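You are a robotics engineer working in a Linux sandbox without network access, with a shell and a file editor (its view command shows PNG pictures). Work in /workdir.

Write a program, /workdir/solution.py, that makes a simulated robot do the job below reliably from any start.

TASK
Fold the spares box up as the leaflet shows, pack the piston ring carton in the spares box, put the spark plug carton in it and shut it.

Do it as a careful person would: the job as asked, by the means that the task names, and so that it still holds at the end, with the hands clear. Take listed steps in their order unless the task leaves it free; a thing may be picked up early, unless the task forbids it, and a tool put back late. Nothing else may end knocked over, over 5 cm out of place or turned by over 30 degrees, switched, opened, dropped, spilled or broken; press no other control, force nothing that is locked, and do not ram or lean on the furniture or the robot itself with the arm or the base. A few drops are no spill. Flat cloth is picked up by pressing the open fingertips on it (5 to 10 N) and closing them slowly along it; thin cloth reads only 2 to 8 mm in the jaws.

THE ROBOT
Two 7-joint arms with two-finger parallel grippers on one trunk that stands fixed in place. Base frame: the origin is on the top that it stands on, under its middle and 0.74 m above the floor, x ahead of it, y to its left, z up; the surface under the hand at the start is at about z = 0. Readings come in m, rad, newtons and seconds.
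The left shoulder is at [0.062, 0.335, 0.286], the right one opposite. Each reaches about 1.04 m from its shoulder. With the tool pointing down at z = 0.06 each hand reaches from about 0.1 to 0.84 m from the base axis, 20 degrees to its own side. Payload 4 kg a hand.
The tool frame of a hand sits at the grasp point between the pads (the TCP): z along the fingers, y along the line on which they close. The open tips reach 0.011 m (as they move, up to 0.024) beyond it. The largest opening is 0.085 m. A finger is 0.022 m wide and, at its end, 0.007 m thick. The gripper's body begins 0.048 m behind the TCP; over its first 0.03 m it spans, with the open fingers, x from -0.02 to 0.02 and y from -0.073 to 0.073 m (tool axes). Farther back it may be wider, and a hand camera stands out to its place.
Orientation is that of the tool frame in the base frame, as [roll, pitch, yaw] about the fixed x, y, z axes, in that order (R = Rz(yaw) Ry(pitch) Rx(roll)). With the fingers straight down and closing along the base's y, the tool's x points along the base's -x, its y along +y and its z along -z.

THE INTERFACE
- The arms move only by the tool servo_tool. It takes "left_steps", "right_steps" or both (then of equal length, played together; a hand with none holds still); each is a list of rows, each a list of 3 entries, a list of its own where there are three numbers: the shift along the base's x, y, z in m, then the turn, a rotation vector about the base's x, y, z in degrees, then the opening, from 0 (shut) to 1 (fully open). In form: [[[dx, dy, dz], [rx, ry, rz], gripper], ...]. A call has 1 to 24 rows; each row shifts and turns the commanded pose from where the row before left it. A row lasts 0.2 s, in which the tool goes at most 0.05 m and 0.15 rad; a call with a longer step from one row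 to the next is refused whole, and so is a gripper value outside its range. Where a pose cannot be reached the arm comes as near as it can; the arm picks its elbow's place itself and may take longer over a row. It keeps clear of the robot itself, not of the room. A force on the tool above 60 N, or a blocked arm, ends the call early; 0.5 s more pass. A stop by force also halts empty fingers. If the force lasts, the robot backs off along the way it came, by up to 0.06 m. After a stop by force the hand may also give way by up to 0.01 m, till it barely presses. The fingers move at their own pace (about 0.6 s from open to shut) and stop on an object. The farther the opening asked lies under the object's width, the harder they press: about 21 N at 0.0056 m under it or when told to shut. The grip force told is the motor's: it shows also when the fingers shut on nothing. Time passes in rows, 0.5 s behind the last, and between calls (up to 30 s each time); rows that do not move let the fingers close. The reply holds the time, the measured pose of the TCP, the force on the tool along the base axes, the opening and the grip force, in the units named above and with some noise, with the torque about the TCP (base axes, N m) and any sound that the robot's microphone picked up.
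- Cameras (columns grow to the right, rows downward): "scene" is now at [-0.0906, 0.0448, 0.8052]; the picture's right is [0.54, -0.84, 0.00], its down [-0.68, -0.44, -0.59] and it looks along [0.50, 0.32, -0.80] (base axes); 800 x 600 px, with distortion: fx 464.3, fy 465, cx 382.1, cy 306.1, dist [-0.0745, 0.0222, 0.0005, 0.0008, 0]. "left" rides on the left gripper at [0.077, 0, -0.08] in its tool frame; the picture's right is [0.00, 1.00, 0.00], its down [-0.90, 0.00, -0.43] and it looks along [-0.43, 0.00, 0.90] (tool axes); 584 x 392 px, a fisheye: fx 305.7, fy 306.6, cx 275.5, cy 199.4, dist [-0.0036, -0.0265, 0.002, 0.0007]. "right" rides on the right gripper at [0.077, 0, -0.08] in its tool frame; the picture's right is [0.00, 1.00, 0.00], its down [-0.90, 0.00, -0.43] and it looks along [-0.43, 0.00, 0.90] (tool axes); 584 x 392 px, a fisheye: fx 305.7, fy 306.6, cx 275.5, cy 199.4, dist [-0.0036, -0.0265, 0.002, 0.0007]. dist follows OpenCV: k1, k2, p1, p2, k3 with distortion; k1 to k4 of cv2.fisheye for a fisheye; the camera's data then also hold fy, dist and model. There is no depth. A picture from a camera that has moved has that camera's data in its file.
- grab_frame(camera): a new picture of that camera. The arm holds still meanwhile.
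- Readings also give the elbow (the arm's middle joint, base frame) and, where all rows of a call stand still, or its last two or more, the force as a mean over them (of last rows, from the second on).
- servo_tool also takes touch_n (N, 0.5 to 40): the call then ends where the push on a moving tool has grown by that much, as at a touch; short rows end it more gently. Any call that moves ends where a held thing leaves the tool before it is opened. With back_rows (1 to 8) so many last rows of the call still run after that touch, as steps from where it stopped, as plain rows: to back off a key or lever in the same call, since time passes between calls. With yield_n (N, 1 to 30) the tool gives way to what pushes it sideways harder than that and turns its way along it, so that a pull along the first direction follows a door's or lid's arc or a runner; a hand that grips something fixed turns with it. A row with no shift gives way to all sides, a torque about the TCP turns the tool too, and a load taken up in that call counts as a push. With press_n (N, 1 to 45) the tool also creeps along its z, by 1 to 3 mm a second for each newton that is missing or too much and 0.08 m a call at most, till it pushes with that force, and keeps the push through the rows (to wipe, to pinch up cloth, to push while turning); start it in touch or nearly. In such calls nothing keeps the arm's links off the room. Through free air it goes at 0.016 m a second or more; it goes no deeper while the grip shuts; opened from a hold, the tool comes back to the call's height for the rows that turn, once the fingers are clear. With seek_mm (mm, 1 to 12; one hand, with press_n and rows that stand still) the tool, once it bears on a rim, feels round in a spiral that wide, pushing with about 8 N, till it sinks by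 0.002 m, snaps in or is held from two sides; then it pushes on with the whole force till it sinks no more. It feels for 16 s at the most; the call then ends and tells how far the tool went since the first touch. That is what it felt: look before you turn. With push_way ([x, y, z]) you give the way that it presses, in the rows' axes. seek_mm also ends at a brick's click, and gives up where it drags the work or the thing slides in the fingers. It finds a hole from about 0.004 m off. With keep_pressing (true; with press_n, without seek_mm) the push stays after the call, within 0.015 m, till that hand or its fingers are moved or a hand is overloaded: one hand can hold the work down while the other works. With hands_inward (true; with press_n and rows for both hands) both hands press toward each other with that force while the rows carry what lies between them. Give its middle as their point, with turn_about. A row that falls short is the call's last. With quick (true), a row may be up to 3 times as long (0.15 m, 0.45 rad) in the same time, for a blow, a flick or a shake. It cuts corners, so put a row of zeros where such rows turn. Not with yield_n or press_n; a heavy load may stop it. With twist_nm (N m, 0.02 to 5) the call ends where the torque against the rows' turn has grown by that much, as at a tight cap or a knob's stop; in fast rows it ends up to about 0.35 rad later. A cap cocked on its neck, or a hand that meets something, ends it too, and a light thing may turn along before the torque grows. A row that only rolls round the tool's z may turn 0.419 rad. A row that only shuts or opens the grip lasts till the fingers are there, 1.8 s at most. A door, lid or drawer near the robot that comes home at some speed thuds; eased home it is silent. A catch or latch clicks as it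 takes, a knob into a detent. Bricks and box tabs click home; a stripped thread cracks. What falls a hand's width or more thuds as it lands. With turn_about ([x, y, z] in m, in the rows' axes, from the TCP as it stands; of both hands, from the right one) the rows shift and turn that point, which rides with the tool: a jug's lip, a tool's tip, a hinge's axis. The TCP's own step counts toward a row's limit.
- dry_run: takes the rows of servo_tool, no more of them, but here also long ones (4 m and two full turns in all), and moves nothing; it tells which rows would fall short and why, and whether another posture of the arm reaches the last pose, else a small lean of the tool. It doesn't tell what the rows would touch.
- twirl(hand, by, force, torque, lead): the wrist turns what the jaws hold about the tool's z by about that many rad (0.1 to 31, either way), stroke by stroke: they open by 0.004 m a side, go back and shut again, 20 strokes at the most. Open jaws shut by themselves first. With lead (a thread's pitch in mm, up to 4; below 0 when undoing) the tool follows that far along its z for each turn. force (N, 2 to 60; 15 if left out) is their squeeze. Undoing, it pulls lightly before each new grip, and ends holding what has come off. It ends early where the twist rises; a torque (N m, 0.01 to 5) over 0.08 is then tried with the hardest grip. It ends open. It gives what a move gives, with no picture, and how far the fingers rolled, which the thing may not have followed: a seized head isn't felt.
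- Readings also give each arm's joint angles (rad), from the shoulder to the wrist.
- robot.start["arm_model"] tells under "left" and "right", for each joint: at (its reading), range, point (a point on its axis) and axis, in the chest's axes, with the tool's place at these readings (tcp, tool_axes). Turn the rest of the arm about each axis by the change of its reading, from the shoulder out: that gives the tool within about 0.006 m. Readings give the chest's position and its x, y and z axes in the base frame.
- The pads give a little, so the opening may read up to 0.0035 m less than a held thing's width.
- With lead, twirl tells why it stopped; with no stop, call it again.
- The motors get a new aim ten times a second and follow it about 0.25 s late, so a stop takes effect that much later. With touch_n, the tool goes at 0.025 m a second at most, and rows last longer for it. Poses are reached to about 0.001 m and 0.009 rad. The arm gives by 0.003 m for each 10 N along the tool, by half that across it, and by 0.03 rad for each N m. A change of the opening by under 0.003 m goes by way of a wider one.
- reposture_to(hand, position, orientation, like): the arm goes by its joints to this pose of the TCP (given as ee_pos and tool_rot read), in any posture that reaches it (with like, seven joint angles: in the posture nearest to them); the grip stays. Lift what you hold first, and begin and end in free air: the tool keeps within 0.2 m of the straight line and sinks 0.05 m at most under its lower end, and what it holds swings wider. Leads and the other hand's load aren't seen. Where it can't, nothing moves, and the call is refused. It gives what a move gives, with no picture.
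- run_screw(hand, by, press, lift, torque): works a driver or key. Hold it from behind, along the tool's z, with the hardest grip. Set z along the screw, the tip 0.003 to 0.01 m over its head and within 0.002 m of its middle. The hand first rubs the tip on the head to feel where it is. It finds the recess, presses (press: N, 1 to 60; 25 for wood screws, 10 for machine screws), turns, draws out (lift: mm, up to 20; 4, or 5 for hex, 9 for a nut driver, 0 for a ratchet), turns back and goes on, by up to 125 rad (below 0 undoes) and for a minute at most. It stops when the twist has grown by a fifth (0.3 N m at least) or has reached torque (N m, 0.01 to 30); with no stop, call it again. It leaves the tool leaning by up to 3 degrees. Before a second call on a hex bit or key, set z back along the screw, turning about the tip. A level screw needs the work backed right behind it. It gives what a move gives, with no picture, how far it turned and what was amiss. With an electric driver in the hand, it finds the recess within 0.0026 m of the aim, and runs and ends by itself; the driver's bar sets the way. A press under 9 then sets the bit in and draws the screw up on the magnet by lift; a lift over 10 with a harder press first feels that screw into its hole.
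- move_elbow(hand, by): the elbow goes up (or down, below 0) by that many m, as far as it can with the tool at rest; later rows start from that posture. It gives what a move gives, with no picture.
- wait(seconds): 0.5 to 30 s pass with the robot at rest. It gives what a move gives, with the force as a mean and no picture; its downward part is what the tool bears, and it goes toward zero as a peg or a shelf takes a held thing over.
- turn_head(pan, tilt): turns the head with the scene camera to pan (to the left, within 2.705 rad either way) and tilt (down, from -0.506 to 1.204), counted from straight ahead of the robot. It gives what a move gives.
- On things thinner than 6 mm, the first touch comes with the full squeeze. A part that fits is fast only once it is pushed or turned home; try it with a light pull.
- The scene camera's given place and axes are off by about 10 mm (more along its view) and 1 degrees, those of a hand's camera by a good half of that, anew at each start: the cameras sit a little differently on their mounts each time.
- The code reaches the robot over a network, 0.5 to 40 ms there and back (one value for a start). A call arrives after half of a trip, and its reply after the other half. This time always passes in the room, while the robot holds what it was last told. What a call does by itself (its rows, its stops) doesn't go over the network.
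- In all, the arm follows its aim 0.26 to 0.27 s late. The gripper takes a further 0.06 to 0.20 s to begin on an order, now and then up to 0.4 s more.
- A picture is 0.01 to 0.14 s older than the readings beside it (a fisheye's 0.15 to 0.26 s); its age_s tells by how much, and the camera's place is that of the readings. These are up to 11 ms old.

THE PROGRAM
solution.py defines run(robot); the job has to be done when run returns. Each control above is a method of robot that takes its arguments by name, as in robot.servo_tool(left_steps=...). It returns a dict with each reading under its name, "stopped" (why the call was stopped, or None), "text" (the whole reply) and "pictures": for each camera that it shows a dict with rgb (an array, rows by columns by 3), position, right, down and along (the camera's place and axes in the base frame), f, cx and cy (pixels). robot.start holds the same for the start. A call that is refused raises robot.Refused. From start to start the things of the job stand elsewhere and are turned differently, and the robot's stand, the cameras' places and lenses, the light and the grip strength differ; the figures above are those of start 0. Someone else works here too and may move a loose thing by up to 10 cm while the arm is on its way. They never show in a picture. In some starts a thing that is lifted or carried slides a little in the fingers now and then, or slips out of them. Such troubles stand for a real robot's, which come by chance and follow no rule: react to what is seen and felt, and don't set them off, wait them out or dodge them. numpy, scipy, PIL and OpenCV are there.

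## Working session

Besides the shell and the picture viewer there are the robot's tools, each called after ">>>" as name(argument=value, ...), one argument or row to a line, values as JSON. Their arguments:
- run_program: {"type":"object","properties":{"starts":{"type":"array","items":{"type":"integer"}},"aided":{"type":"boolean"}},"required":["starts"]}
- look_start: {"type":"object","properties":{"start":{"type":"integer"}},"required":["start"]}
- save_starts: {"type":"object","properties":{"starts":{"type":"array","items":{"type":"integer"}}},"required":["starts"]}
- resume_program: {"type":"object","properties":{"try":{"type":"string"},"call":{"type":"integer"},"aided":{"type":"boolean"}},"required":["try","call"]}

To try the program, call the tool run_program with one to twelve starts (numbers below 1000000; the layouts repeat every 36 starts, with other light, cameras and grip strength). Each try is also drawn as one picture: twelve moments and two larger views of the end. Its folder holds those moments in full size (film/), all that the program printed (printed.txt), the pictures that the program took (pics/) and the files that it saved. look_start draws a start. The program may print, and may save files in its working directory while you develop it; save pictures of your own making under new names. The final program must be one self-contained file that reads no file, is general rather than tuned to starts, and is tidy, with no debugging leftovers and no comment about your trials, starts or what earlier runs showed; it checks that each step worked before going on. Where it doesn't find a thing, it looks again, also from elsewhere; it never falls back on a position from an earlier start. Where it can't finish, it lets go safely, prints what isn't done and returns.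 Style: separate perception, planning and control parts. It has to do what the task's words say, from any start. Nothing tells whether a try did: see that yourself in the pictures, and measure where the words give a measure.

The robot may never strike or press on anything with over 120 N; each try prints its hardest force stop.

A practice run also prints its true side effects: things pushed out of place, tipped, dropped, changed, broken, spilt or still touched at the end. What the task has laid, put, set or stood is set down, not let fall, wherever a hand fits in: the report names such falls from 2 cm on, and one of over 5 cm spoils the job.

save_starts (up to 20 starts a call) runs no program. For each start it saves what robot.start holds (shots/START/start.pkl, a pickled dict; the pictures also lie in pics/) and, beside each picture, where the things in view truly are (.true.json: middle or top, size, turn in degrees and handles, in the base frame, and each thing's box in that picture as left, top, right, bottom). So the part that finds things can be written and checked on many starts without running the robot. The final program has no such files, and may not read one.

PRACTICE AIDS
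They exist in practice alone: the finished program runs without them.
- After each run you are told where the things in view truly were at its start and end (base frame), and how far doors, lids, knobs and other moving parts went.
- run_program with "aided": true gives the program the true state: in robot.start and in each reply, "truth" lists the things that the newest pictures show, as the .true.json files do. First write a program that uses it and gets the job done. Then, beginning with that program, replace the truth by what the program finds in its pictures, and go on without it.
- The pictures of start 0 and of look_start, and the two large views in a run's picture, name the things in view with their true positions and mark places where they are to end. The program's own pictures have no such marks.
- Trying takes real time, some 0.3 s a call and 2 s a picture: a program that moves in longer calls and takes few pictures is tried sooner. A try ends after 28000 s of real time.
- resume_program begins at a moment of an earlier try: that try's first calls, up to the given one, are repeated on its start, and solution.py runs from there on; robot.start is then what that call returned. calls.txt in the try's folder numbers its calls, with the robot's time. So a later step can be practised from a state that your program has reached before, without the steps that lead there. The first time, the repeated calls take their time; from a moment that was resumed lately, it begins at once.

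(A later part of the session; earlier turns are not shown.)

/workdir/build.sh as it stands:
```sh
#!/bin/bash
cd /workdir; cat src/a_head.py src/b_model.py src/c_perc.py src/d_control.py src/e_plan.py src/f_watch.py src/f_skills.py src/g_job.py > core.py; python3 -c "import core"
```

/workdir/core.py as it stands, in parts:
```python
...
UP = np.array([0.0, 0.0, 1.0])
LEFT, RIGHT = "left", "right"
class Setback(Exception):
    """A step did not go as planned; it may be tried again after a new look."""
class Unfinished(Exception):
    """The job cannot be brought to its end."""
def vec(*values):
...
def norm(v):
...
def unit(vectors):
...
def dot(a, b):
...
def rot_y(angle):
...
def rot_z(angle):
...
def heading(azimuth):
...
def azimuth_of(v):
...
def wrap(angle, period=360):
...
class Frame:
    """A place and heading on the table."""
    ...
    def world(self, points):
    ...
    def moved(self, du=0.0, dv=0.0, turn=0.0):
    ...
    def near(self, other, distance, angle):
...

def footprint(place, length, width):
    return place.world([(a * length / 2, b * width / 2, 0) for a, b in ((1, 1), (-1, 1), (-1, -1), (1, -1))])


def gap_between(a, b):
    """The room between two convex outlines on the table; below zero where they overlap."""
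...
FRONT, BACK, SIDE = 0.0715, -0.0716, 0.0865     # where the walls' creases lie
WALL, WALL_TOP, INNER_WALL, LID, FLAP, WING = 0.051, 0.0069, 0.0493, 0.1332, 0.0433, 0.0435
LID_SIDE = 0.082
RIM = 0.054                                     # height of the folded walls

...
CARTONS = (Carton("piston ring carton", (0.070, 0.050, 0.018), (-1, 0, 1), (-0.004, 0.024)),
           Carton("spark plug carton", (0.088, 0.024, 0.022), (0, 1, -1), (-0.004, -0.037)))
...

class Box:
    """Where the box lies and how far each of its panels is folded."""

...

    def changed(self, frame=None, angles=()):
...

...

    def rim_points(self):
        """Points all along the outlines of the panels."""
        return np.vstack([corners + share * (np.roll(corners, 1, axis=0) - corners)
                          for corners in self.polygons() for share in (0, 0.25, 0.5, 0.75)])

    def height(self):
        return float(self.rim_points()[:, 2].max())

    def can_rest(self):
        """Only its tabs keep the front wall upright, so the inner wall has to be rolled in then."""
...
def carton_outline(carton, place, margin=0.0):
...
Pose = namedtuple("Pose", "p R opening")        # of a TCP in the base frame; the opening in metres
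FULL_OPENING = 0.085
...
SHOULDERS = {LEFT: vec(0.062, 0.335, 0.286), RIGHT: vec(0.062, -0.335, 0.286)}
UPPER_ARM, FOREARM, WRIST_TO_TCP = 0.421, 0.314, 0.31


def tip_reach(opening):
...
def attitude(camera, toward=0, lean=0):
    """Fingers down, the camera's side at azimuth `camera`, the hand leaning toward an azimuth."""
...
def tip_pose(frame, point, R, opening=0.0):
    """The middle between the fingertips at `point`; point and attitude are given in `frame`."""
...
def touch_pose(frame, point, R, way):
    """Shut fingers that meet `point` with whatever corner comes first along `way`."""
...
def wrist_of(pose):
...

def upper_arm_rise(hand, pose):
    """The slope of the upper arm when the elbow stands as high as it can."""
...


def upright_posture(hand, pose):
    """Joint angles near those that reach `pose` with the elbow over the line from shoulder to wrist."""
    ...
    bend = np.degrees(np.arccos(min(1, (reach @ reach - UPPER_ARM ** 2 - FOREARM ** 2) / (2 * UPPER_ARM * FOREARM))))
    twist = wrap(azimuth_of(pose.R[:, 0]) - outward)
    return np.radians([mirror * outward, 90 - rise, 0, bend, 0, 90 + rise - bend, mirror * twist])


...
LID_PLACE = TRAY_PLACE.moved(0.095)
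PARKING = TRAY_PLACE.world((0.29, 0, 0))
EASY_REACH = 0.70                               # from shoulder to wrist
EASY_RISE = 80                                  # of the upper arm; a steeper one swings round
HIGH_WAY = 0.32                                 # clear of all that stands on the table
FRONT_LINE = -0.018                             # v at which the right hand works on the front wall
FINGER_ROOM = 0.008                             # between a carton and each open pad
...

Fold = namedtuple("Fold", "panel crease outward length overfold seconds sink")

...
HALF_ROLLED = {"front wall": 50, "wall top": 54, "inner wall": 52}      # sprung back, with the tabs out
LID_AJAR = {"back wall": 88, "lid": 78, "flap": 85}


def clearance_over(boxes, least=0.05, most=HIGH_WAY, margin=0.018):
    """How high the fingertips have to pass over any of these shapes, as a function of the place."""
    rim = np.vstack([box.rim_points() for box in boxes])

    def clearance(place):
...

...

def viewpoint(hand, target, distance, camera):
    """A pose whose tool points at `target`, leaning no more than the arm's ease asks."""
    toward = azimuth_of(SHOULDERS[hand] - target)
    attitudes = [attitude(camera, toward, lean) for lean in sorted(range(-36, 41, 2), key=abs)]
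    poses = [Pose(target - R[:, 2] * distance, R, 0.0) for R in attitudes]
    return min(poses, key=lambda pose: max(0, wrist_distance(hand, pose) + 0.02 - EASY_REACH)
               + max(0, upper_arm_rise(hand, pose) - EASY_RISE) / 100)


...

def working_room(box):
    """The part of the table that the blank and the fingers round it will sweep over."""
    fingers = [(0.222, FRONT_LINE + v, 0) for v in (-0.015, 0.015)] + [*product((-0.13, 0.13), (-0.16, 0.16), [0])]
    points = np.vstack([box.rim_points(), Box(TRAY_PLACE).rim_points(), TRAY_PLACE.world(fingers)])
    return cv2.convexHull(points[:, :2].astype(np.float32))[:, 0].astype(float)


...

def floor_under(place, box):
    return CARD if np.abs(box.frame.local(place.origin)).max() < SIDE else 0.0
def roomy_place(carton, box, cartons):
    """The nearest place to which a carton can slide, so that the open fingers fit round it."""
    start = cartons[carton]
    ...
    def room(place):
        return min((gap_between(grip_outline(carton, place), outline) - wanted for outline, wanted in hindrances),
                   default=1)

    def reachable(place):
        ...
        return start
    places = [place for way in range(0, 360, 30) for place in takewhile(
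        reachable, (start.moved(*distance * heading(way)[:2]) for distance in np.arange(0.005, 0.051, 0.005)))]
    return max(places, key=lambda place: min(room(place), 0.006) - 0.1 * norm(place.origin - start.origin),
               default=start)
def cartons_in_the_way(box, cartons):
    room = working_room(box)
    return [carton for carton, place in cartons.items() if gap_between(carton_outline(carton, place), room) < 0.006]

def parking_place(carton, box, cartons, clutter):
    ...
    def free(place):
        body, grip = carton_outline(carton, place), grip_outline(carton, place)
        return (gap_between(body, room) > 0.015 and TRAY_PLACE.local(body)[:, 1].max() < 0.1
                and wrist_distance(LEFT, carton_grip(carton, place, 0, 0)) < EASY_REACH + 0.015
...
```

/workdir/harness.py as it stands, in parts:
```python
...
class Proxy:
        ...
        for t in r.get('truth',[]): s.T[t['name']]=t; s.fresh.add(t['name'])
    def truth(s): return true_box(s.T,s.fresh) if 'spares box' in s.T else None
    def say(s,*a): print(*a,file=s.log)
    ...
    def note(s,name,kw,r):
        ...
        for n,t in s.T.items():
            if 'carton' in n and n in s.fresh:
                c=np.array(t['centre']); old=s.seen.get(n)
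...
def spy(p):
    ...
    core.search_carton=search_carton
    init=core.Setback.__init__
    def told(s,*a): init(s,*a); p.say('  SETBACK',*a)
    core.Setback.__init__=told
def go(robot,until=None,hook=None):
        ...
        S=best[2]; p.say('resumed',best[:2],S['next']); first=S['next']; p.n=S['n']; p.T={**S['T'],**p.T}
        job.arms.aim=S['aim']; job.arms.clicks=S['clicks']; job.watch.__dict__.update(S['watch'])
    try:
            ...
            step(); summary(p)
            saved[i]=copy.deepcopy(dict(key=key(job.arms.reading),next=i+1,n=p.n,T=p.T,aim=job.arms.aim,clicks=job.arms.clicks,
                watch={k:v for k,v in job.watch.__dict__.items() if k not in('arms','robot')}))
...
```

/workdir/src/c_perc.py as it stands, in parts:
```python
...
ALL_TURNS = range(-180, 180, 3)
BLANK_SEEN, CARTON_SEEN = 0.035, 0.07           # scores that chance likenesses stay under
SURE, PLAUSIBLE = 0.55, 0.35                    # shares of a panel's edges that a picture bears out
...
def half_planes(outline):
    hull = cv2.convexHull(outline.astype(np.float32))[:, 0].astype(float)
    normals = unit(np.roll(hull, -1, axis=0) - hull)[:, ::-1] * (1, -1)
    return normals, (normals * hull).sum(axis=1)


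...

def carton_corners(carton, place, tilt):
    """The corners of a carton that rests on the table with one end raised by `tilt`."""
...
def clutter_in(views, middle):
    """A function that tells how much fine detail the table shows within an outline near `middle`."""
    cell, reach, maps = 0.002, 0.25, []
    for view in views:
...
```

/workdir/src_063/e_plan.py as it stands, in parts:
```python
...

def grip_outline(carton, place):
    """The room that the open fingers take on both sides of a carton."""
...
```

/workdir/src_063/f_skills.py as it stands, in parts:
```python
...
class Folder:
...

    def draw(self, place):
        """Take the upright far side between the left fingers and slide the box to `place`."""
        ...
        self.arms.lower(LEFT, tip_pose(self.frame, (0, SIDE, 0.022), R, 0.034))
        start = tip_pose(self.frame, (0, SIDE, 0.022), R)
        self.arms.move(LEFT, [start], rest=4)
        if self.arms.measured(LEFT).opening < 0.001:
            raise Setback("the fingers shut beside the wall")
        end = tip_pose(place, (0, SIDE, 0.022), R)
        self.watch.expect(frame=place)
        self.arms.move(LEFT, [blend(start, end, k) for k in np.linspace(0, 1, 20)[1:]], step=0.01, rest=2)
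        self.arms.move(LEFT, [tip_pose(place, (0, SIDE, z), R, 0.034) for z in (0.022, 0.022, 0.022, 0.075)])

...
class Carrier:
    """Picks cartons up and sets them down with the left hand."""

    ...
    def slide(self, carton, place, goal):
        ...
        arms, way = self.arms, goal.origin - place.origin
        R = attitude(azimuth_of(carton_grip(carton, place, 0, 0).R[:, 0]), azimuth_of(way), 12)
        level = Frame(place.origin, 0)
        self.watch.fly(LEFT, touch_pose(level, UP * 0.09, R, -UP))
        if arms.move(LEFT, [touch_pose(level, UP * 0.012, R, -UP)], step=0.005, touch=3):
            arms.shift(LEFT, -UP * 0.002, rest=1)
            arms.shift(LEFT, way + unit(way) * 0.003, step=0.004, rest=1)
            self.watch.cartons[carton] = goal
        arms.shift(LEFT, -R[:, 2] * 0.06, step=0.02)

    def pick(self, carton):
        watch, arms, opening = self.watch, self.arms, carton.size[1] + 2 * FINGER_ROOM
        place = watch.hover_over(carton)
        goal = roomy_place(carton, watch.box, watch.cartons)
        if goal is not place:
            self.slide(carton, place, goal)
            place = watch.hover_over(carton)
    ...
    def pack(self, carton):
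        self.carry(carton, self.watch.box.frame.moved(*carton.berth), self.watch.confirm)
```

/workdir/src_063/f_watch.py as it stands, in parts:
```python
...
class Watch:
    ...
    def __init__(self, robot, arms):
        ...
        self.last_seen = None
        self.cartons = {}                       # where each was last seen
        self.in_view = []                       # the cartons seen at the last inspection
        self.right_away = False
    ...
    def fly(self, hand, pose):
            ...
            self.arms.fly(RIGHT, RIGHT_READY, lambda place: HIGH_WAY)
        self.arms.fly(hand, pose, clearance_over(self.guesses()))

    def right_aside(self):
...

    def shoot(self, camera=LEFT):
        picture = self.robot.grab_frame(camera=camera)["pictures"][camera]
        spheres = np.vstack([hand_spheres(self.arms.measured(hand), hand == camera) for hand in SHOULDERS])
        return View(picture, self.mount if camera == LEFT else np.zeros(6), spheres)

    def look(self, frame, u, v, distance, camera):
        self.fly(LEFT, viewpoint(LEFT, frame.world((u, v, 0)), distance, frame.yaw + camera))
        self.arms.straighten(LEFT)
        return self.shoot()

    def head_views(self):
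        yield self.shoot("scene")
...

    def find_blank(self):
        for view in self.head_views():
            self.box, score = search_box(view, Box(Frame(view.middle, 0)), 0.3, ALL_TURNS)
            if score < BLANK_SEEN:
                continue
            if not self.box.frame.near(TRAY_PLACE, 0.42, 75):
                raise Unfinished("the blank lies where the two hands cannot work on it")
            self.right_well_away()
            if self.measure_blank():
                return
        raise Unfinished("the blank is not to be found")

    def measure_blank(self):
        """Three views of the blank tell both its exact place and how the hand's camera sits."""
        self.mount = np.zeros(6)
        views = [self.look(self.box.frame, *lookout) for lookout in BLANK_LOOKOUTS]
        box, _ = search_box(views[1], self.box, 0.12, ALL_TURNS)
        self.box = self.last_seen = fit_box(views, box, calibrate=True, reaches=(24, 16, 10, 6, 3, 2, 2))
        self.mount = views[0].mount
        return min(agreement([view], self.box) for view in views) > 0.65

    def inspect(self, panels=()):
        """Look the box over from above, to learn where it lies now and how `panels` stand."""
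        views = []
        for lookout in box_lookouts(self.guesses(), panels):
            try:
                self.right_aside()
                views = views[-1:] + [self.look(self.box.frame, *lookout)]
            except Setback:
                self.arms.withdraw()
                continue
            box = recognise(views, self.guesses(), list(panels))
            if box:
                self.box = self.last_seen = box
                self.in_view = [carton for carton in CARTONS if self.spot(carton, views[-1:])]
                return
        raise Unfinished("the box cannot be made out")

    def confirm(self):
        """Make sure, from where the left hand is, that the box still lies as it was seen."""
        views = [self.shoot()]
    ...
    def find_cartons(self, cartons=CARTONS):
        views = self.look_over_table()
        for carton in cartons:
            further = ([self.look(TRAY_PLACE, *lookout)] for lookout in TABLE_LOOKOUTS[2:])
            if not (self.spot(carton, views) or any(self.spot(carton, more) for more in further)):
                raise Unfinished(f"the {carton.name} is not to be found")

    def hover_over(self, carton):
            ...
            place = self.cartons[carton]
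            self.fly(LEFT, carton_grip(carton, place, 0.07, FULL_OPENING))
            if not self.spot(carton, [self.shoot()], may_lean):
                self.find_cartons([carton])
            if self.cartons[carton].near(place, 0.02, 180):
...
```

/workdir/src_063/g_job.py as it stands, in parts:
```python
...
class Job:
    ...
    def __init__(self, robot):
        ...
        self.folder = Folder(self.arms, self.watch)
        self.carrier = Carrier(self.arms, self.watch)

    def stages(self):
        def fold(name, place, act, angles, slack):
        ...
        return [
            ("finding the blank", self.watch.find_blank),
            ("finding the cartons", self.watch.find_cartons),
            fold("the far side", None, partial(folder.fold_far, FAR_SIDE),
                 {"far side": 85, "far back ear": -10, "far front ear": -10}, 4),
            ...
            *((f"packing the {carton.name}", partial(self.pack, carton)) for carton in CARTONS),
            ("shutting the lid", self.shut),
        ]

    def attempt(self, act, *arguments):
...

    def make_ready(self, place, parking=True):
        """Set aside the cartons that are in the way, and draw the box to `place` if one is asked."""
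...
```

View /workdir/v/m.png

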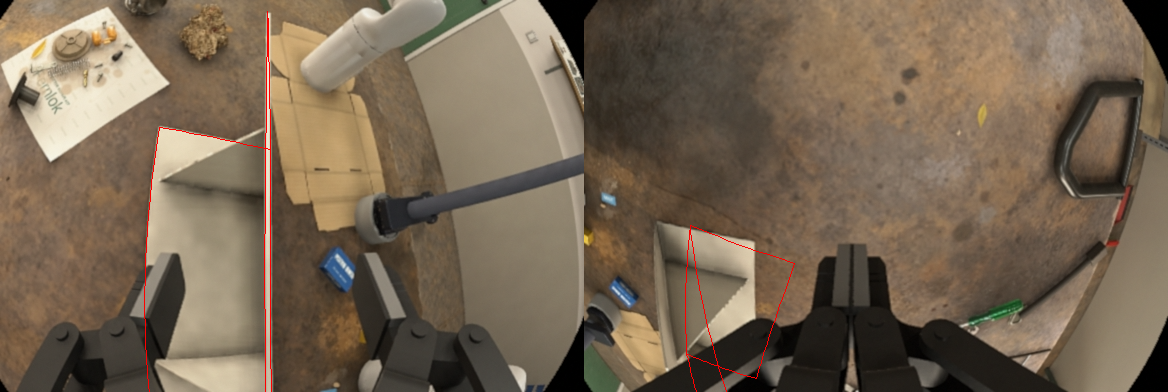

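```bash
cd /workdir && python3 - <<'E'
from ed import sub
# ---------------- geometry
sub('src/a_head.py','''def footprint(place, length, width):''','''def route(start, end, pivot=0.0, count=21):
    """Places from `start` to `end`, along which the point at u = `pivot` goes straight."""
    a, b = start.moved(pivot), end.moved(pivot)
    return [Frame(a.origin + k * (b.origin - a.origin), a.yaw + k * wrap(b.yaw - a.yaw)).moved(-pivot)
            for k in np.linspace(0, 1, count)]


def hull(points):
    return cv2.convexHull(np.float32(points)[:, :2].copy())[:, 0].astype(float)


def footprint(place, length, width):''')
# ---------------- model
sub('src/b_model.py','''class Box:
    """Where the box lies''','''class Shape:
    """A thing made of flat polygons."""

    def rim_points(self):
        """Points all along the outlines of its polygons."""
        return np.vstack([corners + share * (np.roll(corners, 1, axis=0) - corners)
                          for corners in self.polygons() for share in (0, 0.25, 0.5, 0.75)])

    def outline(self):
        return hull(np.vstack(self.polygons()))

    def height(self):
        return float(np.vstack(self.polygons())[:, 2].max())


class Leaflet(Shape):
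    """The leaflet's stand: a board that leans back over its foot, toward the u of its frame."""

    DEPTH, WIDTH, LEAN = 0.193, 0.42, 30
    TOP = vec(0.0545, 0, 0.265)                 # the middle of the board's upper edge

    def __init__(self, frame):
        self.frame = frame

    def polygons(self):
        foot = footprint(self.frame, self.DEPTH, self.WIDTH)
        top = self.frame.world([self.TOP + (0, side * self.WIDTH / 2, 0) for side in (-1, 1)])
        return [foot, np.vstack([foot[1:3], top])]


class Box(Shape):
    """Where the box lies''')
sub('src/b_model.py','''    def rim_points(self):
        """Points all along the outlines of the panels."""
        return np.vstack([corners + share * (np.roll(corners, 1, axis=0) - corners)
                          for corners in self.polygons() for share in (0, 0.25, 0.5, 0.75)])

    def height(self):
        return float(self.rim_points()[:, 2].max())

''','')
sub('src/b_model.py','''LID_SIDE = 0.082
''','''LID_SIDE, LID_END = 0.082, -0.299
''')
# ---------------- perception
sub('src/c_perc.py','''BLANK_SEEN, CARTON_SEEN = 0.035, 0.07           # scores that chance likenesses stay under''',
'''BLANK_SEEN, CARTON_SEEN, LEAFLET_SEEN = 0.035, 0.07, 0.06       # chance likenesses score less''')
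sub('src/c_perc.py','''    hull = cv2.convexHull(outline.astype(np.float32))[:, 0].astype(float)
    normals = unit(np.roll(hull, -1, axis=0) - hull)[:, ::-1] * (1, -1)
    return normals, (normals * hull).sum(axis=1)
''','''    corners = hull(outline)
    normals = unit(np.roll(corners, -1, axis=0) - corners)[:, ::-1] * (1, -1)
    return normals, dot(normals, corners)
''')
sub('src/c_perc.py','''def carton_corners(carton, place, tilt):''','''def search_leaflet(view, place, first_turns):
    """The leaflet, somewhere round `place`, as its white silhouette fits best; and a score."""
    for turns in (first_turns, range(-10, 11, 2), range(-3, 4)):
        rgb, known = view.plan(place.origin, 0.55, 0.005, 0)
        contrast = np.clip(stand_out(np.log(rgb.min(axis=2) + 30), known, 6), -0.3, 0.3)
        leaflets = [Leaflet(place.moved(turn=turn)) for turn in turns]
        score, place = best_match(view, contrast, place.origin, 0.005, 0,
                                  [(leaflet.frame, leaflet.polygons()) for leaflet in leaflets], 0.02)
    return Leaflet(place), score


def carton_corners(carton, place, tilt):''')
sub('src/c_perc.py','''cell, reach, maps = 0.002, 0.25, []''','''cell, reach, maps = 0.002, 0.36, []''')
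# ---------------- control helpers
sub('src/d_control.py','''UPPER_ARM, FOREARM, WRIST_TO_TCP = 0.421, 0.314, 0.31
''','''UPPER_ARM, FOREARM, WRIST_TO_TCP = 0.421, 0.314, 0.31
POSTS = ((-0.01, 0, 0.06, 0.85), (0.062, 0.335, 0.055, 0.36), (0.062, -0.335, 0.055, 0.36))    # x, y, radius, top
''')
sub('src/d_control.py','''def upright_posture(hand, pose):''','''def arm_spheres(hand, pose, elbow):
    """Spheres that cover an arm from the table to its wrist."""
    joints = [SHOULDERS[hand] * (1, 1, 0), SHOULDERS[hand], elbow, wrist_of(pose)]
    return np.insert(np.vstack([np.linspace(a, b, 8) for a, b in zip(joints, joints[1:])]), 3, 0.065, axis=1)


def leeway(pose):
    """How far the left hand is from the ends of its reach and from the robot's own posts."""
    x, y, z, radii = hand_spheres(pose, False).T
    reach = wrist_distance(LEFT, pose)
    return min(reach - 0.255, 0.73 - reach, wrist_of(pose)[0] - 0.1, *(
        (np.hypot(np.maximum(np.hypot(x - post_x, y - post_y) - radius, 0), np.maximum(z - top, 0)) - radii).min()
        for post_x, post_y, radius, top in POSTS))


def upright_posture(hand, pose):''')
# ---------------- planning
sub('src/e_plan.py','''PARKING = TRAY_PLACE.world((0.29, 0, 0))
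''','''PARKING = TRAY_PLACE.world((0.29, 0, 0))
# A blank that lies between the robot's posts is first nudged out to where it has room to turn.
TURNING_PLACE = Frame((0.52, 0.15), 30)
OPEN_TABLE = 0.24                               # the x from which a hand is clear of those posts
''')
sub('src/e_plan.py','''Fold = namedtuple(''','''NEAR_LOOKOUTS = ((-0.1, -0.35, 0.24, 90), (0.1, -0.5, 0.24, 90))
BEYOND_LOOKOUTS = ((0.05, 0.42, 0.3, 0), (-0.05, 0.42, 0.3, 170))

Fold = namedtuple(''')
sub('src/e_plan.py','''def clearance_over(boxes, least=0.05, most=HIGH_WAY, margin=0.018):
    """How high the fingertips have to pass over any of these shapes, as a function of the place."""
    rim = np.vstack([box.rim_points() for box in boxes])
''','''def clearance_over(shapes, least=0.05, most=HIGH_WAY, margin=0.018):
    """How high the fingertips have to pass over any of these shapes, as a function of the place."""
    rim = np.vstack([shape.rim_points() for shape in shapes])
''')
sub('src/e_plan.py','''def viewpoint(hand, target, distance, camera):
    """A pose whose tool points at `target`, leaning no more than the arm's ease asks."""
    toward = azimuth_of(SHOULDERS[hand] - target)
    attitudes = [attitude(camera, toward, lean) for lean in sorted(range(-36, 41, 2), key=abs)]
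    poses = [Pose(target - R[:, 2] * distance, R, 0.0) for R in attitudes]
    return min(poses, key=lambda pose: max(0, wrist_distance(hand, pose) + 0.02 - EASY_REACH)
               + max(0, upper_arm_rise(hand, pose) - EASY_RISE) / 100)
''','''def viewpoint(frame, u, v, distance, side):
    """The left hand's pose at a lookout, leaning no more than the arm's ease asks."""
    target, camera = frame.world((u, v, 0)), frame.yaw + side
    if target[0] < OPEN_TABLE and abs(target[1]) < 0.42:        # stay before the posts and look back
        target[0], camera = OPEN_TABLE, (side - 90) / 2
    toward = azimuth_of(SHOULDERS[LEFT] - target)
    attitudes = [attitude(camera, toward, lean) for lean in sorted(range(-36, 41, 2), key=abs)]
    poses = [Pose(target - R[:, 2] * distance, R, 0.0) for R in attitudes]
    return min(poses, key=lambda pose: max(0, wrist_distance(LEFT, pose) + 0.02 - EASY_REACH)
               + max(0, upper_arm_rise(LEFT, pose) - EASY_RISE) / 100)
''')
sub('src/e_plan.py','''def working_room(box):
    """The part of the table that the blank and the fingers round it will sweep over."""
    fingers = [(0.222, FRONT_LINE + v, 0) for v in (-0.015, 0.015)] + [*product((-0.13, 0.13), (-0.16, 0.16), [0])]
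    points = np.vstack([box.rim_points(), Box(TRAY_PLACE).rim_points(), TRAY_PLACE.world(fingers)])
    return cv2.convexHull(points[:, :2].astype(np.float32))[:, 0].astype(float)
''','''def lies_awkwardly(box):
    return not box.frame.near(TRAY_PLACE, 0.42, 75)


def working_room(box):
    """The outlines on the table that the blank and the fingers round it will sweep over."""
    fingers = [(0.222, FRONT_LINE + v, 0) for v in (-0.015, 0.015)] + [*product((-0.13, 0.13), (-0.16, 0.16), [0])]
    stops = [box.frame, TURNING_PLACE, TRAY_PLACE] if lies_awkwardly(box) else [box.frame, TRAY_PLACE]
    passed = [box.changed(place).outline() for start, end in zip(stops, stops[1:])
              for place in route(start, end, LID_END, 5)]
    passed.append(np.vstack([Box(TRAY_PLACE).outline(), TRAY_PLACE.world(fingers)[:, :2]]))
    return [hull(np.vstack(pair)) for pair in zip(passed, passed[1:])]


def gap_to(room, outline):
    return min(gap_between(outline, part) for part in room)


def finger_path(points, way):
    """Poses that take the left fingertip along `points`, leaning roughly the `way` it pushes.

    They begin and end over the open table.  None if the hand has no room there.
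    """
    for lean, aside, camera in product((12, 25, 40), (0, 30, -30, 60, -60), (180, 90, -90)):
        R = attitude(way + aside + camera, way + aside, lean)
        above = [point - 0.07 * R[:, 2] for point in (points[0], points[-1])]
        outside = [vec(max(x, OPEN_TABLE), y, z) for x, y, z in above]
        path = [touch_pose(Frame((0, 0), 0), point, R, -UP)
                for point in (outside[0], above[0], *points, above[1], outside[1])]
        if all(leeway(pose) > 0.008 and abs(twist_of(LEFT, pose)) < 145 for pose in path):
            return path
    return None


def pushed(frame, spot, way, count):
    """The places that the flat blank passes, as a finger pushes it along `way` at `spot`."""
    middle, spread = -0.06, 0.14                # of the friction under it
    arm = spot - (middle, 0, 0)
    curvature = np.cross(arm, way)[2] / spread ** 2
    step = 0.012 / norm(way + curvature * np.cross(UP, arm))
    places = [frame]
    for _ in range(count):
        places.append(places[-1].moved(middle).moved(*step * way[:2], np.degrees(step * curvature)).moved(-middle))
    return places


def best_nudge(frame, way_out):
    """The push at an edge that brings the flat blank furthest along `way_out`: its path and its outcome."""
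    def corners(place):
        return footprint(place.moved(-0.06), 0.46, 0.2)

    def shortfall(nudge):
        off = np.linalg.norm(wanted - corners(nudge[-1][-1]), axis=2).mean(axis=1)
        return (1.3 * off - progress).min()

    wanted = np.array([corners(place) for place in way_out])
    progress = np.linalg.norm(wanted - wanted[0], axis=2).mean(axis=1)
    nudges = [(vec(u, side * v, 0), heading(side * outward)) for u, v, outward in PUSH_SPOTS for side in (1, -1)]
    nudges = [(spot, outward, pushed(frame, spot, rot_z(slant) @ -outward, count))
              for (spot, outward), slant, count in product(nudges, (0, 18, -18), (3, 6, 9))]
    for spot, outward, places in sorted(nudges, key=shortfall):
        path = finger_path([frame.world(spot + 0.025 * outward)] + [place.world(spot) for place in places],
                           frame.yaw + azimuth_of(-outward))
        if path:
            return path, places[-1]
    raise Unfinished("the blank lies where no hand can get at it")


def leaflet_grip(place, opening=0.0, clear=0.0):
    """The left jaws on the board's upper edge; the hand leans along that edge to spare its wrist."""
    square = attitude(-90, 0, Leaflet.LEAN)
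    R = square @ rot_y(40)
    return tip_pose(place, Leaflet.TOP + 0.024 * square[:, 2] - clear * R[:, 2], R)._replace(opening=opening)


def leaflet_stand(box, clutter):
    """A bare place beyond the working room, where the leaflet can stand for the while."""
    room = working_room(box)
    places = [TRAY_PLACE.moved(*spot) for spot in product(
        np.arange(-0.06, 0.11, 0.02), np.arange(0.42, 0.55, 0.02), range(135, 166, 5))]
    return min((place for place in places if gap_to(room, Leaflet(place).outline()) > 0.1
                and leeway(leaflet_grip(place)) > 0.03), key=lambda place: clutter(Leaflet(place).outline()))
''')
sub('src/e_plan.py','''LID_AJAR = {"back wall": 88, "lid": 78, "flap": 85}
''','''LID_AJAR = {"back wall": 88, "lid": 78, "flap": 85}
# Straight stretches of the flat blank's rim, on its far half: u, v and the outward direction.
PUSH_SPOTS = (*((u, 0.1365, 90) for u in (0.09, 0.045, 0, -0.045, -0.09)), (-0.2, 0.1255, 90),
              (-0.24, 0.104, 158), (LID_END, 0.045, 180), (LID_END, 0.015, 180))
''')
sub('src/e_plan.py','''def floor_under(place, box):''','''def grip_leeway(carton, place):
    return min(leeway(carton_grip(carton, place, height, FULL_OPENING)) for height in (0, 0.07))


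def floor_under(place, box):''')
sub('src/e_plan.py','''    """The nearest place to which a carton can slide, so that the open fingers fit round it."""''',
'''    """The nearest place to which a carton can slide, so that the hand gets at it and fits round it."""''')
sub('src/e_plan.py','''        return min((gap_between(grip_outline(carton, place), outline) - wanted for outline, wanted in hindrances),
                   default=1)
''','''        return min([0.25 * grip_leeway(carton, place)]
                   + [gap_between(grip_outline(carton, place), outline) - wanted for outline, wanted in hindrances])
''')
sub('src/e_plan.py','''    places = [place for way in range(0, 360, 30) for place in takewhile(
        reachable, (start.moved(*distance * heading(way)[:2]) for distance in np.arange(0.005, 0.051, 0.005)))]
''','''    distances = np.linspace(0.1, 1, 10) * (0.05 + 1.4 * max(0, -grip_leeway(carton, start)))
    places = [place for way in range(0, 360, 30) for place in takewhile(
        reachable, (start.moved(*distance * heading(way)[:2]) for distance in distances))]
''')
sub('src/e_plan.py','''if gap_between(carton_outline(carton, place), room) < 0.006]''','''if gap_to(room, carton_outline(carton, place)) < 0.006]''')
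sub('src/e_plan.py','''(gap_between(body, room) > 0.015 and''','''(gap_to(room, body) > 0.015 and''')
sub('src/d_control.py','''    twist = wrap(azimuth_of(pose.R[:, 0]) - outward)
    return np.radians([mirror * outward, 90 - rise, 0, bend, 0, 90 + rise - bend, mirror * twist])
''','''    return np.radians([mirror * outward, 90 - rise, 0, bend, 0, 90 + rise - bend, mirror * twist_of(hand, pose)])
''')
sub('src/d_control.py','''def upper_arm_rise(hand, pose):''','''def twist_of(hand, pose):
    """How far the camera's side is turned from pointing away from the shoulder."""
    return wrap(azimuth_of(pose.R[:, 0]) - azimuth_of(wrist_of(pose) - SHOULDERS[hand]))


def upper_arm_rise(hand, pose):''')
E
grep -n "viewpoint\|working_room" src/*.py *.py | grep -v "^core.py" | head -20
```

```text
src/e_plan.py:57:def viewpoint(frame, u, v, distance, side):
src/e_plan.py:108:def working_room(box):
src/e_plan.py:181:    room = working_room(box)
src/e_plan.py:233:    room = working_room(box)
src/e_plan.py:239:    room = working_room(box)
src/f_watch.py:46:        self.fly(LEFT, viewpoint(LEFT, frame.world((u, v, 0)), distance, frame.yaw + camera))
t7.py:11:    cv2.polylines(im,[px(np.c_[working_room(box),np.zeros(len(working_room(box)))])],True,(255,255,255))
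```

```bash
cd /workdir && python3 - <<'E'
from ed import sub
sub('src/e_plan.py','''def finger_path(points, way):
    """Poses that take the left fingertip along `points`, leaning roughly the `way` it pushes.

    They begin and end over the open table.  None if the hand has no room there.
    """
    for lean, aside, camera in product((12, 25, 40), (0, 30, -30, 60, -60), (180, 90, -90)):
        R = attitude(way + aside + camera, way + aside, lean)
        above = [point - 0.07 * R[:, 2] for point in (points[0], points[-1])]
        outside = [vec(max(x, OPEN_TABLE), y, z) for x, y, z in above]
        path = [touch_pose(Frame((0, 0), 0), point, R, -UP)
                for point in (outside[0], above[0], *points, above[1], outside[1])]
        if all(leeway(pose) > 0.008 and abs(twist_of(LEFT, pose)) < 145 for pose in path):
            return path
    return None
''','''def finger_path(points, way, camera):
    """Poses that take the left fingertip along `points`, leaning roughly the `way` it pushes.

    Two more at either end bring it in from over the open table.  None if the hand has no room.
    """
    above = [points[0] + UP * 0.07, points[-1] + UP * 0.07]
    outside = [vec(max(x, OPEN_TABLE), y, z) for x, y, z in above]
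    for lean, aside, turn in product((12, 25, 40), (0, 30, -30, 60, -60), (0, 180, 90, -90)):
        R = attitude(camera + turn, way + aside, lean)
        path = [touch_pose(Frame((0, 0), 0), point, R, -UP)
                for point in (outside[0], above[0], *points, above[1], outside[1])]
        if R[2, 0] > -0.35 and all(leeway(pose) > 0.008 and abs(twist_of(LEFT, pose)) < 145 for pose in path):
            return path
    return None
''')
sub('src/e_plan.py','''        path = finger_path([frame.world(spot + 0.025 * outward)] + [place.world(spot) for place in places],
                           frame.yaw + azimuth_of(-outward))
''','''        way = frame.yaw + azimuth_of(-outward)
        path = finger_path([frame.world(spot + 0.025 * outward)] + [place.world(spot) for place in places], way, way)
''')
# ---------------- watch
sub('src/f_watch.py','''        self.cartons = {}                       # where each was last seen
''','''        self.leaflet = None                     # looked for only if it may be in the way
        self.cartons = {}                       # where each was last seen
''')
sub('src/f_watch.py','''        self.arms.fly(hand, pose, clearance_over(self.guesses()))
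''','''        self.arms.fly(hand, pose, clearance_over(filter(None, [*self.guesses(), self.leaflet])))
''')
sub('src/f_watch.py','''    def shoot(self, camera=LEFT):
        picture = self.robot.grab_frame(camera=camera)["pictures"][camera]
        spheres = np.vstack([hand_spheres(self.arms.measured(hand), hand == camera) for hand in SHOULDERS])
        return View(picture, self.mount if camera == LEFT else np.zeros(6), spheres)

    def look(self, frame, u, v, distance, camera):
        self.fly(LEFT, viewpoint(LEFT, frame.world((u, v, 0)), distance, frame.yaw + camera))
''','''    def shoot(self, camera=LEFT):
        arms, picture = self.arms, self.robot.grab_frame(camera=camera)["pictures"][camera]
        spheres = [hand_spheres(arms.measured(hand), hand == camera) for hand in SHOULDERS]
        if camera == LEFT:
            return View(picture, self.mount, np.vstack(spheres))
        spheres += [arm_spheres(hand, arms.measured(hand), arms.reading[f"{hand}_elbow"]) for hand in SHOULDERS]
        return View(picture, np.zeros(6), np.vstack(spheres))

    def look(self, frame, *lookout):
        self.fly(LEFT, viewpoint(frame, *lookout))
''')
sub('src/f_watch.py','''    def find_blank(self):
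        for view in self.head_views():
            self.box, score = search_box(view, Box(Frame(view.middle, 0)), 0.3, ALL_TURNS)
            if score < BLANK_SEEN:
                continue
            if not self.box.frame.near(TRAY_PLACE, 0.42, 75):
                raise Unfinished("the blank lies where the two hands cannot work on it")
            self.right_well_away()
            if self.measure_blank():
                return
        raise Unfinished("the blank is not to be found")

    def measure_blank(self):
        """Three views of the blank tell both its exact place and how the hand's camera sits."""
        self.mount = np.zeros(6)
''','''    def sight_blank(self, view):
        self.box, score = search_box(view, Box(Frame(view.middle, 0)), 0.3, ALL_TURNS)
        return score > BLANK_SEEN and self.box.frame.near(TURNING_PLACE, 0.7, 180)

    def sight_leaflet(self):
        leaflet, score = max((search_leaflet(view, Frame(view.middle, 0), ALL_TURNS[::2])
                              for view in self.head_views()), key=lambda found: found[1])
        if score < LEAFLET_SEEN:
            raise Unfinished("the leaflet is not to be found")
        self.leaflet = leaflet

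    def hover_over_leaflet(self):
        """Bring the open left hand over the leaflet, till it is seen right under the fingers."""
        self.right_well_away()
        for _ in range(TRIES):
            place = self.leaflet.frame
            self.arms.fly(LEFT, leaflet_grip(place, FULL_OPENING, 0.13), lambda place: HIGH_WAY)
            self.arms.straighten(LEFT)
            self.leaflet, score = search_leaflet(self.shoot(), place, range(-30, 31, 6))
            if score < LEAFLET_SEEN:
                self.sight_leaflet()
            elif self.leaflet.frame.near(place, 0.02, 5):
                return self.leaflet.frame
        raise Unfinished("the leaflet cannot be made out")

    def measure_blank(self):
        """Three views of the blank tell both its exact place and how the hand's camera sits."""
        self.right_well_away()
        self.mount = np.zeros(6)
''')
sub('src/f_watch.py','''        views = self.look_over_table()
        for carton in cartons:
            further = ([self.look(TRAY_PLACE, *lookout)] for lookout in TABLE_LOOKOUTS[2:])
''','''        views = self.look_over_table()
        lookouts = (NEAR_LOOKOUTS if self.leaflet else ()) + TABLE_LOOKOUTS[2:]
        for carton in cartons:
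            further = ([self.look(TRAY_PLACE, *lookout)] for lookout in lookouts)
''')
sub('src/f_watch.py','''            self.fly(LEFT, carton_grip(carton, place, 0.07, FULL_OPENING))
            if not self.spot(carton, [self.shoot()], may_lean):
''','''            if grip_leeway(carton, place) > 0:
                self.fly(LEFT, carton_grip(carton, place, 0.07, FULL_OPENING))
                view = self.shoot()
            else:
                view = self.look(Frame(place.origin, TRAY_PLACE.yaw), 0, 0, 0.2, 90)
            if not self.spot(carton, [view], may_lean):
''')
# ---------------- skills
sub('src/f_skills.py','''    def draw(self, place):''','''    def nudge(self, way_out):
        """Push the flat blank a little further along `way_out` with one fingertip."""
        path, outcome = best_nudge(self.frame, way_out)
        self.watch.fly(LEFT, path[0])
        self.arms.move(LEFT, [path[1]], step=0.03)
        self.arms.lower(LEFT, path[2]._replace(p=path[2].p + UP * 0.006))
        self.watch.expect(frame=outcome)
        self.arms.move(LEFT, path[2:-2], step=0.013, rest=1)
        self.arms.move(LEFT, path[-2:], step=0.03)

    def shove(self, distance):
        """Push the shut box along v, with both open fingers on its near side."""
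        R, start, frame = attitude(90), -SIDE - 0.03, self.frame
        self.fly(LEFT, (0, start, 0.075), R, FULL_OPENING)
        self.arms.lower(LEFT, tip_pose(frame, (0, start, 0.015), R, FULL_OPENING))
        self.watch.expect(frame=frame.moved(0, distance))
        self.arms.shift(LEFT, frame.R @ (0, distance + 0.017, 0), step=0.01, rest=1)
        self.arms.shift(LEFT, frame.R @ (0, -0.015, 0.065), step=0.02)

    def draw(self, place):''')
sub('src/f_skills.py','''        start = tip_pose(self.frame, (0, SIDE, 0.022), R)
        self.arms.move(LEFT, [start], rest=4)
''','''        path = [tip_pose(passed, (0, SIDE, 0.022), R) for passed in route(self.frame, place, LID_END)]
        self.arms.move(LEFT, path[:1], rest=4)
''')
sub('src/f_skills.py','''        end = tip_pose(place, (0, SIDE, 0.022), R)
        self.watch.expect(frame=place)
        self.arms.move(LEFT, [blend(start, end, k) for k in np.linspace(0, 1, 20)[1:]], step=0.01, rest=2)
''','''        self.watch.expect(frame=place)
        self.arms.move(LEFT, path[1:], step=0.01, rest=2)
''')
sub('src/f_skills.py','''        R = attitude(azimuth_of(carton_grip(carton, place, 0, 0).R[:, 0]), azimuth_of(way), 12)
        level = Frame(place.origin, 0)
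        self.watch.fly(LEFT, touch_pose(level, UP * 0.09, R, -UP))
        if arms.move(LEFT, [touch_pose(level, UP * 0.012, R, -UP)], step=0.005, touch=3):
            arms.shift(LEFT, -UP * 0.002, rest=1)
            arms.shift(LEFT, way + unit(way) * 0.003, step=0.004, rest=1)
            self.watch.cartons[carton] = goal
        arms.shift(LEFT, -R[:, 2] * 0.06, step=0.02)
''','''        path = finger_path([vec(*spot.origin[:2], 0.012) for spot in (place, goal)], azimuth_of(way),
                           azimuth_of(carton_grip(carton, place, 0, 0).R[:, 0]))
        if not path:
            raise Unfinished(f"the {carton.name} lies where no hand can get at it")
        self.watch.fly(LEFT, path[0])
        arms.move(LEFT, [path[1]], step=0.03)
        if arms.move(LEFT, [path[2]], step=0.005, touch=3):
            arms.shift(LEFT, -UP * 0.002, rest=1)
            arms.shift(LEFT, way * (1, 1, 0) + unit(way) * 0.003, step=0.004, rest=1)
            self.watch.cartons[carton] = goal
        arms.shift(LEFT, -path[0].R[:, 2] * 0.06, step=0.02)
''')
sub('src/f_skills.py','''            place = watch.hover_over(carton)
        watch.fly(''','''            place = watch.hover_over(carton)
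        if grip_leeway(carton, place) < 0:
            raise Setback(f"the {carton.name} is still out of reach")
        watch.fly(''')
sub('src/f_skills.py','''        self.carry(carton, self.watch.box.frame.moved(*carton.berth), self.watch.confirm)
''','''        self.carry(carton, self.watch.box.frame.moved(*carton.berth), self.watch.confirm)

    def carry_leaflet(self, place):
        """Take the leaflet by its upper edge, lift it just clear of the box and stand it at `place`."""
        arms, start, lift = self.arms, self.watch.leaflet.frame, UP * (self.watch.box.height() + 0.015)
        arms.move(LEFT, [leaflet_grip(start, FULL_OPENING, 0.08)])
        arms.lower(LEFT, leaflet_grip(start, FULL_OPENING))
        arms.set_opening(LEFT, 0, rest=5)
        with suppress(Setback):
            for passed in route(start, place, count=6):
                if arms.measured(LEFT).opening < 0.001:
                    break
                grip = leaflet_grip(passed)
                arms.move(LEFT, [grip._replace(p=grip.p + lift)], step=0.025, rest=1)
                self.watch.leaflet = Leaflet(passed)
        arms.shift(LEFT, -lift - UP * 0.015, step=0.005, touch=3)
        arms.set_opening(LEFT, 0.06)
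        arms.shift(LEFT, -arms.aim[LEFT].R[:, 2] * 0.1)
''')
sub('src/f_skills.py','''"""Picks cartons up and sets them down with the left hand."""''','''"""Picks things up and sets them down with the left hand."""''')
# ---------------- job
sub('src/g_job.py','''        self.carrier = Carrier(self.arms, self.watch)
''','''        self.carrier = Carrier(self.arms, self.watch)
        self.leaflet_home = None                # known once the leaflet has to make way
''')
sub('src/g_job.py','''            ("finding the blank", self.watch.find_blank),
            ("finding the cartons", self.watch.find_cartons),
''','''            ("finding the blank", self.find_blank),
            ("finding the cartons", self.watch.find_cartons),
            ("getting the blank within reach", self.bring_out),
''')
sub('src/g_job.py','''            ("shutting the lid", self.shut),
''','''            ("shutting the lid", self.shut),
            ("tidying up", self.put_leaflet_back),
''')
sub('src/g_job.py','''    def make_ready(self, place, parking=True):''','''    def find_blank(self):
        watch = self.watch
        for view in watch.head_views():
            if not watch.sight_blank(view):
                continue
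            if lies_awkwardly(watch.box) and not watch.leaflet:
                self.set_leaflet_aside()
            if watch.measure_blank():
                return
        raise Unfinished("the blank is not to be found within reach")

    def move_leaflet(self, place):
        for _ in range(TRIES):
            if self.watch.hover_over_leaflet().near(place, 0.025, 8):
                return
            self.attempt(self.carrier.carry_leaflet, place)
        raise Unfinished("the leaflet could not be moved")

    def set_leaflet_aside(self):
        watch = self.watch
        watch.sight_leaflet()
        if gap_to(working_room(watch.box), watch.leaflet.outline()) < -0.05:
            self.leaflet_home = watch.hover_over_leaflet()
            views = [watch.look(TRAY_PLACE, *lookout) for lookout in BEYOND_LOOKOUTS]
            self.move_leaflet(leaflet_stand(watch.box, clutter_in(views, TRAY_PLACE.world((0, 0.48, 0)))))

    def put_leaflet_back(self):
        if not self.leaflet_home:
            return
        for _ in range(TRIES):
            distance = way_to_clear(self.watch.box, Leaflet(self.leaflet_home))
            if not distance:
                self.move_leaflet(self.leaflet_home)
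                return
            self.attempt(self.folder.shove, distance + 0.015)
            self.watch.inspect()
        raise Unfinished("the box could not be moved from the leaflet's place")

    def bring_out(self):
        watch = self.watch
        if not lies_awkwardly(watch.box):
            return
        way_out = route(watch.box.frame, TURNING_PLACE, LID_END)
        for _ in range(5 * TRIES):
            self.make_ready(None)
            self.attempt(self.folder.nudge, way_out)
            watch.inspect()
            if watch.box.frame.near(TURNING_PLACE, 0.04, 8):
                return
        raise Unfinished("the blank could not be brought within reach of both hands")

    def make_ready(self, place, parking=True):''')
sub('src/e_plan.py','''def grip_outline(carton, place):''','''def way_to_clear(box, leaflet):
    """How far along its v the box has to go, to leave room for the leaflet."""
    return next(distance for distance in np.arange(0, 1, 0.01)
                if gap_between(box.changed(box.frame.moved(0, distance)).outline(), leaflet.outline()) > 0.025)


def grip_outline(carton, place):''')
# harness
sub('harness.py',"def truth(s): return true_box(s.T,s.fresh) if 'spares box' in s.T else None","def truth(s): return true_box(s.T,s.fresh,s.job.watch.box.frame.yaw if s.job and s.job.watch.box else -45) if 'spares box' in s.T else None")
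sub('harness.py',"if 'carton' in n and n in s.fresh:","if ('carton' in n or 'leaflet' in n) and n in s.fresh:")
sub('harness.py',"job.watch.__dict__.update(S['watch'])","job.watch.__dict__.update(S['watch']); job.leaflet_home=S.get('home')")
sub('harness.py',"clicks=job.arms.clicks,","clicks=job.arms.clicks,home=job.leaflet_home,")
sub('harness.py',"    init=core.Setback.__init__\n","""    sl=core.search_leaflet
    def search_leaflet(*a):
        l,score=sl(*a); t=p.T.get('box leaflet')
        p.say('  LEAFLET %.3f'%score,np.round(l.frame.origin[:2],3),round(wrap(l.frame.yaw)),t and (t['centre'],t['yaw']+90,t['tilt']))
        return l,score
    core.search_leaflet=search_leaflet
    init=core.Setback.__init__
""")
E
./build.sh && cat > t21.py <<'E'
from vt import *
import m5,json
f=Frame((.061,-.174),89); W=route(f,TURNING_PLACE,LID_END); S=[]
for k in range(12):
    t=time.time(); path,f=best_nudge(f,W); R=path[0].R
    print(k,np.round(path[2].p[:2],2).tolist(),len(path)-6,'lean %.0f to %.0f cam %.0f'%(np.degrees(np.arccos(-R[2,2])),azimuth_of(-R[:,2]),azimuth_of(R[:,0])),np.round(f.origin[:2],3).tolist(),round(f.yaw),'%.1fs'%(time.time()-t))
    pts=[p.p+p.R[:,2]*.024 for p in path[2:-2]]; S+=[(np.vstack([pts,pts[::-1]]),'red'),(Box(f).outline(),'cyan')]
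    if f.near(TURNING_PLACE,.04,8): break
b=Box(Frame((.061,-.174),89)); C={CARTONS[0]:Frame((.118,.08),126),CARTONS[1]:Frame((.044,.241),-25)}
print([c.name for c in cartons_in_the_way(b,C)])
def V(f): d=pickle.load(open(f,'rb')); return View(d['pic'],np.zeros(6),d['spheres'])
vs=[V('runs/060_start4/v010_left.pkl'),V('runs/060_start4/v007_left.pkl')]
t=time.time(); p=parking_place(CARTONS[0],b,C,clutter_in(vs,PARKING)); print(p.origin,p.yaw,time.time()-t); S.append((carton_outline(CARTONS[0],p),'blue'))
for c in CARTONS:
    g=roomy_place(c,Box(LID_PLACE),{c:C[c]}); print(c.name,grip_leeway(c,C[c]),np.round(g.origin,3).tolist(),grip_leeway(c,g)); S.append((carton_outline(c,g),'yellow'))
    if g is not C[c]:
        path=finger_path([vec(*s.origin[:2],.012) for s in(C[c],g)],azimuth_of(g.origin-C[c].origin),azimuth_of(carton_grip(c,C[c],0,0).R[:,0])); R=path and path[0].R
        print(path and 'lean %.0f to %.0f cam %.0f'%(np.degrees(np.arccos(-R[2,2])),azimuth_of(-R[:,2]),azimuth_of(R[:,0])))
t=time.time(); s=leaflet_stand(b,clutter_in(vs,TRAY_PLACE.world((0,.48,0)))); print(s.origin,s.yaw,time.time()-t); S.append((Leaflet(s).outline(),'magenta'))
S+=[(r,'lime') for r in working_room(b)[5:]]
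m5.render(['runs/060_start4/v010_left.pkl','runs/060_start4/v007_left.pkl','runs/060_start4/v011_scene.pkl'],S).save('v/m.png')
E
python3 t21.py
```

```text
0 [-0.09, -0.17] 9 lean 40 to -1 cam -91 [0.147, -0.168] 69 0.4s
1 [0.16, -0.45] 9 lean 25 to 61 cam -1 [0.13, -0.067] 78 0.6s
2 [-0.04, -0.12] 9 lean 40 to -12 cam -102 [0.24, -0.06] 74 0.1s
3 [0.17, -0.37] 9 lean 40 to 74 cam -16 [0.259, 0.012] 60 0.3s
4 [0.03, -0.16] 9 lean 25 to 38 cam -52 [0.349, 0.063] 52 0.1s
5 [0.1, -0.07] 9 lean 12 to 30 cam -60 [0.445, 0.1] 43 0.1s
6 [0.17, -0.09] 9 lean 12 to 43 cam 43 [0.521, 0.145] 32 0.1s
['piston ring carton']
[0.7 0.  0. ] 45.0 1.0121500492095947
piston ring carton 0.010744224922357937 [0.118, 0.08, 0.0] 0.010744224922357937
spark plug carton -0.14378089621667153 [0.159, 0.076, 0.0] 0.027122196552673672
lean 40 to -55 cam 59Traceback (most recent call last):
  File "/workdir/t21.py", line 19, in <module>
    t=time.time(); s=leaflet_stand(b,clutter_in(vs,TRAY_PLACE.world((0,.48,0)))); print(s.origin,s.yaw,time.time()-t); S.append((Leaflet(s).outline(),'magenta'))
                     ~~~~~~~~~~~~~^^^^^^^^^^^^^^^^^^^^^^^^^^^^^^^^^^^^^^^^^^^^^^
  File "/workdir/core.py", line 1041, in leaflet_stand
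    return min((place for place in places if gap_to(room, Leaflet(place).outline()) > 0.1
                and leeway(leaflet_grip(place)) > 0.03), key=lambda place: clutter(Leaflet(place).outline()))
  File "/workdir/core.py", line 1042, in <lambda>
    and leeway(leaflet_grip(place)) > 0.03), key=lambda place: clutter(Leaflet(place).outline()))
                                                               ~~~~~~~^^^^^^^^^^^^^^^^^^^^^^^^^^
  File "/workdir/core.py", line 452, in clutter
    cv2.fillConvexPoly(mask, np.round(((outline - middle)[:, :2] + reach) / cell).astype(np.int32), 1)
                                        ~~~~~~~~^~~~~~~~
ValueError: operands could not be broadcast together with shapes (5,2) (3,) 
```

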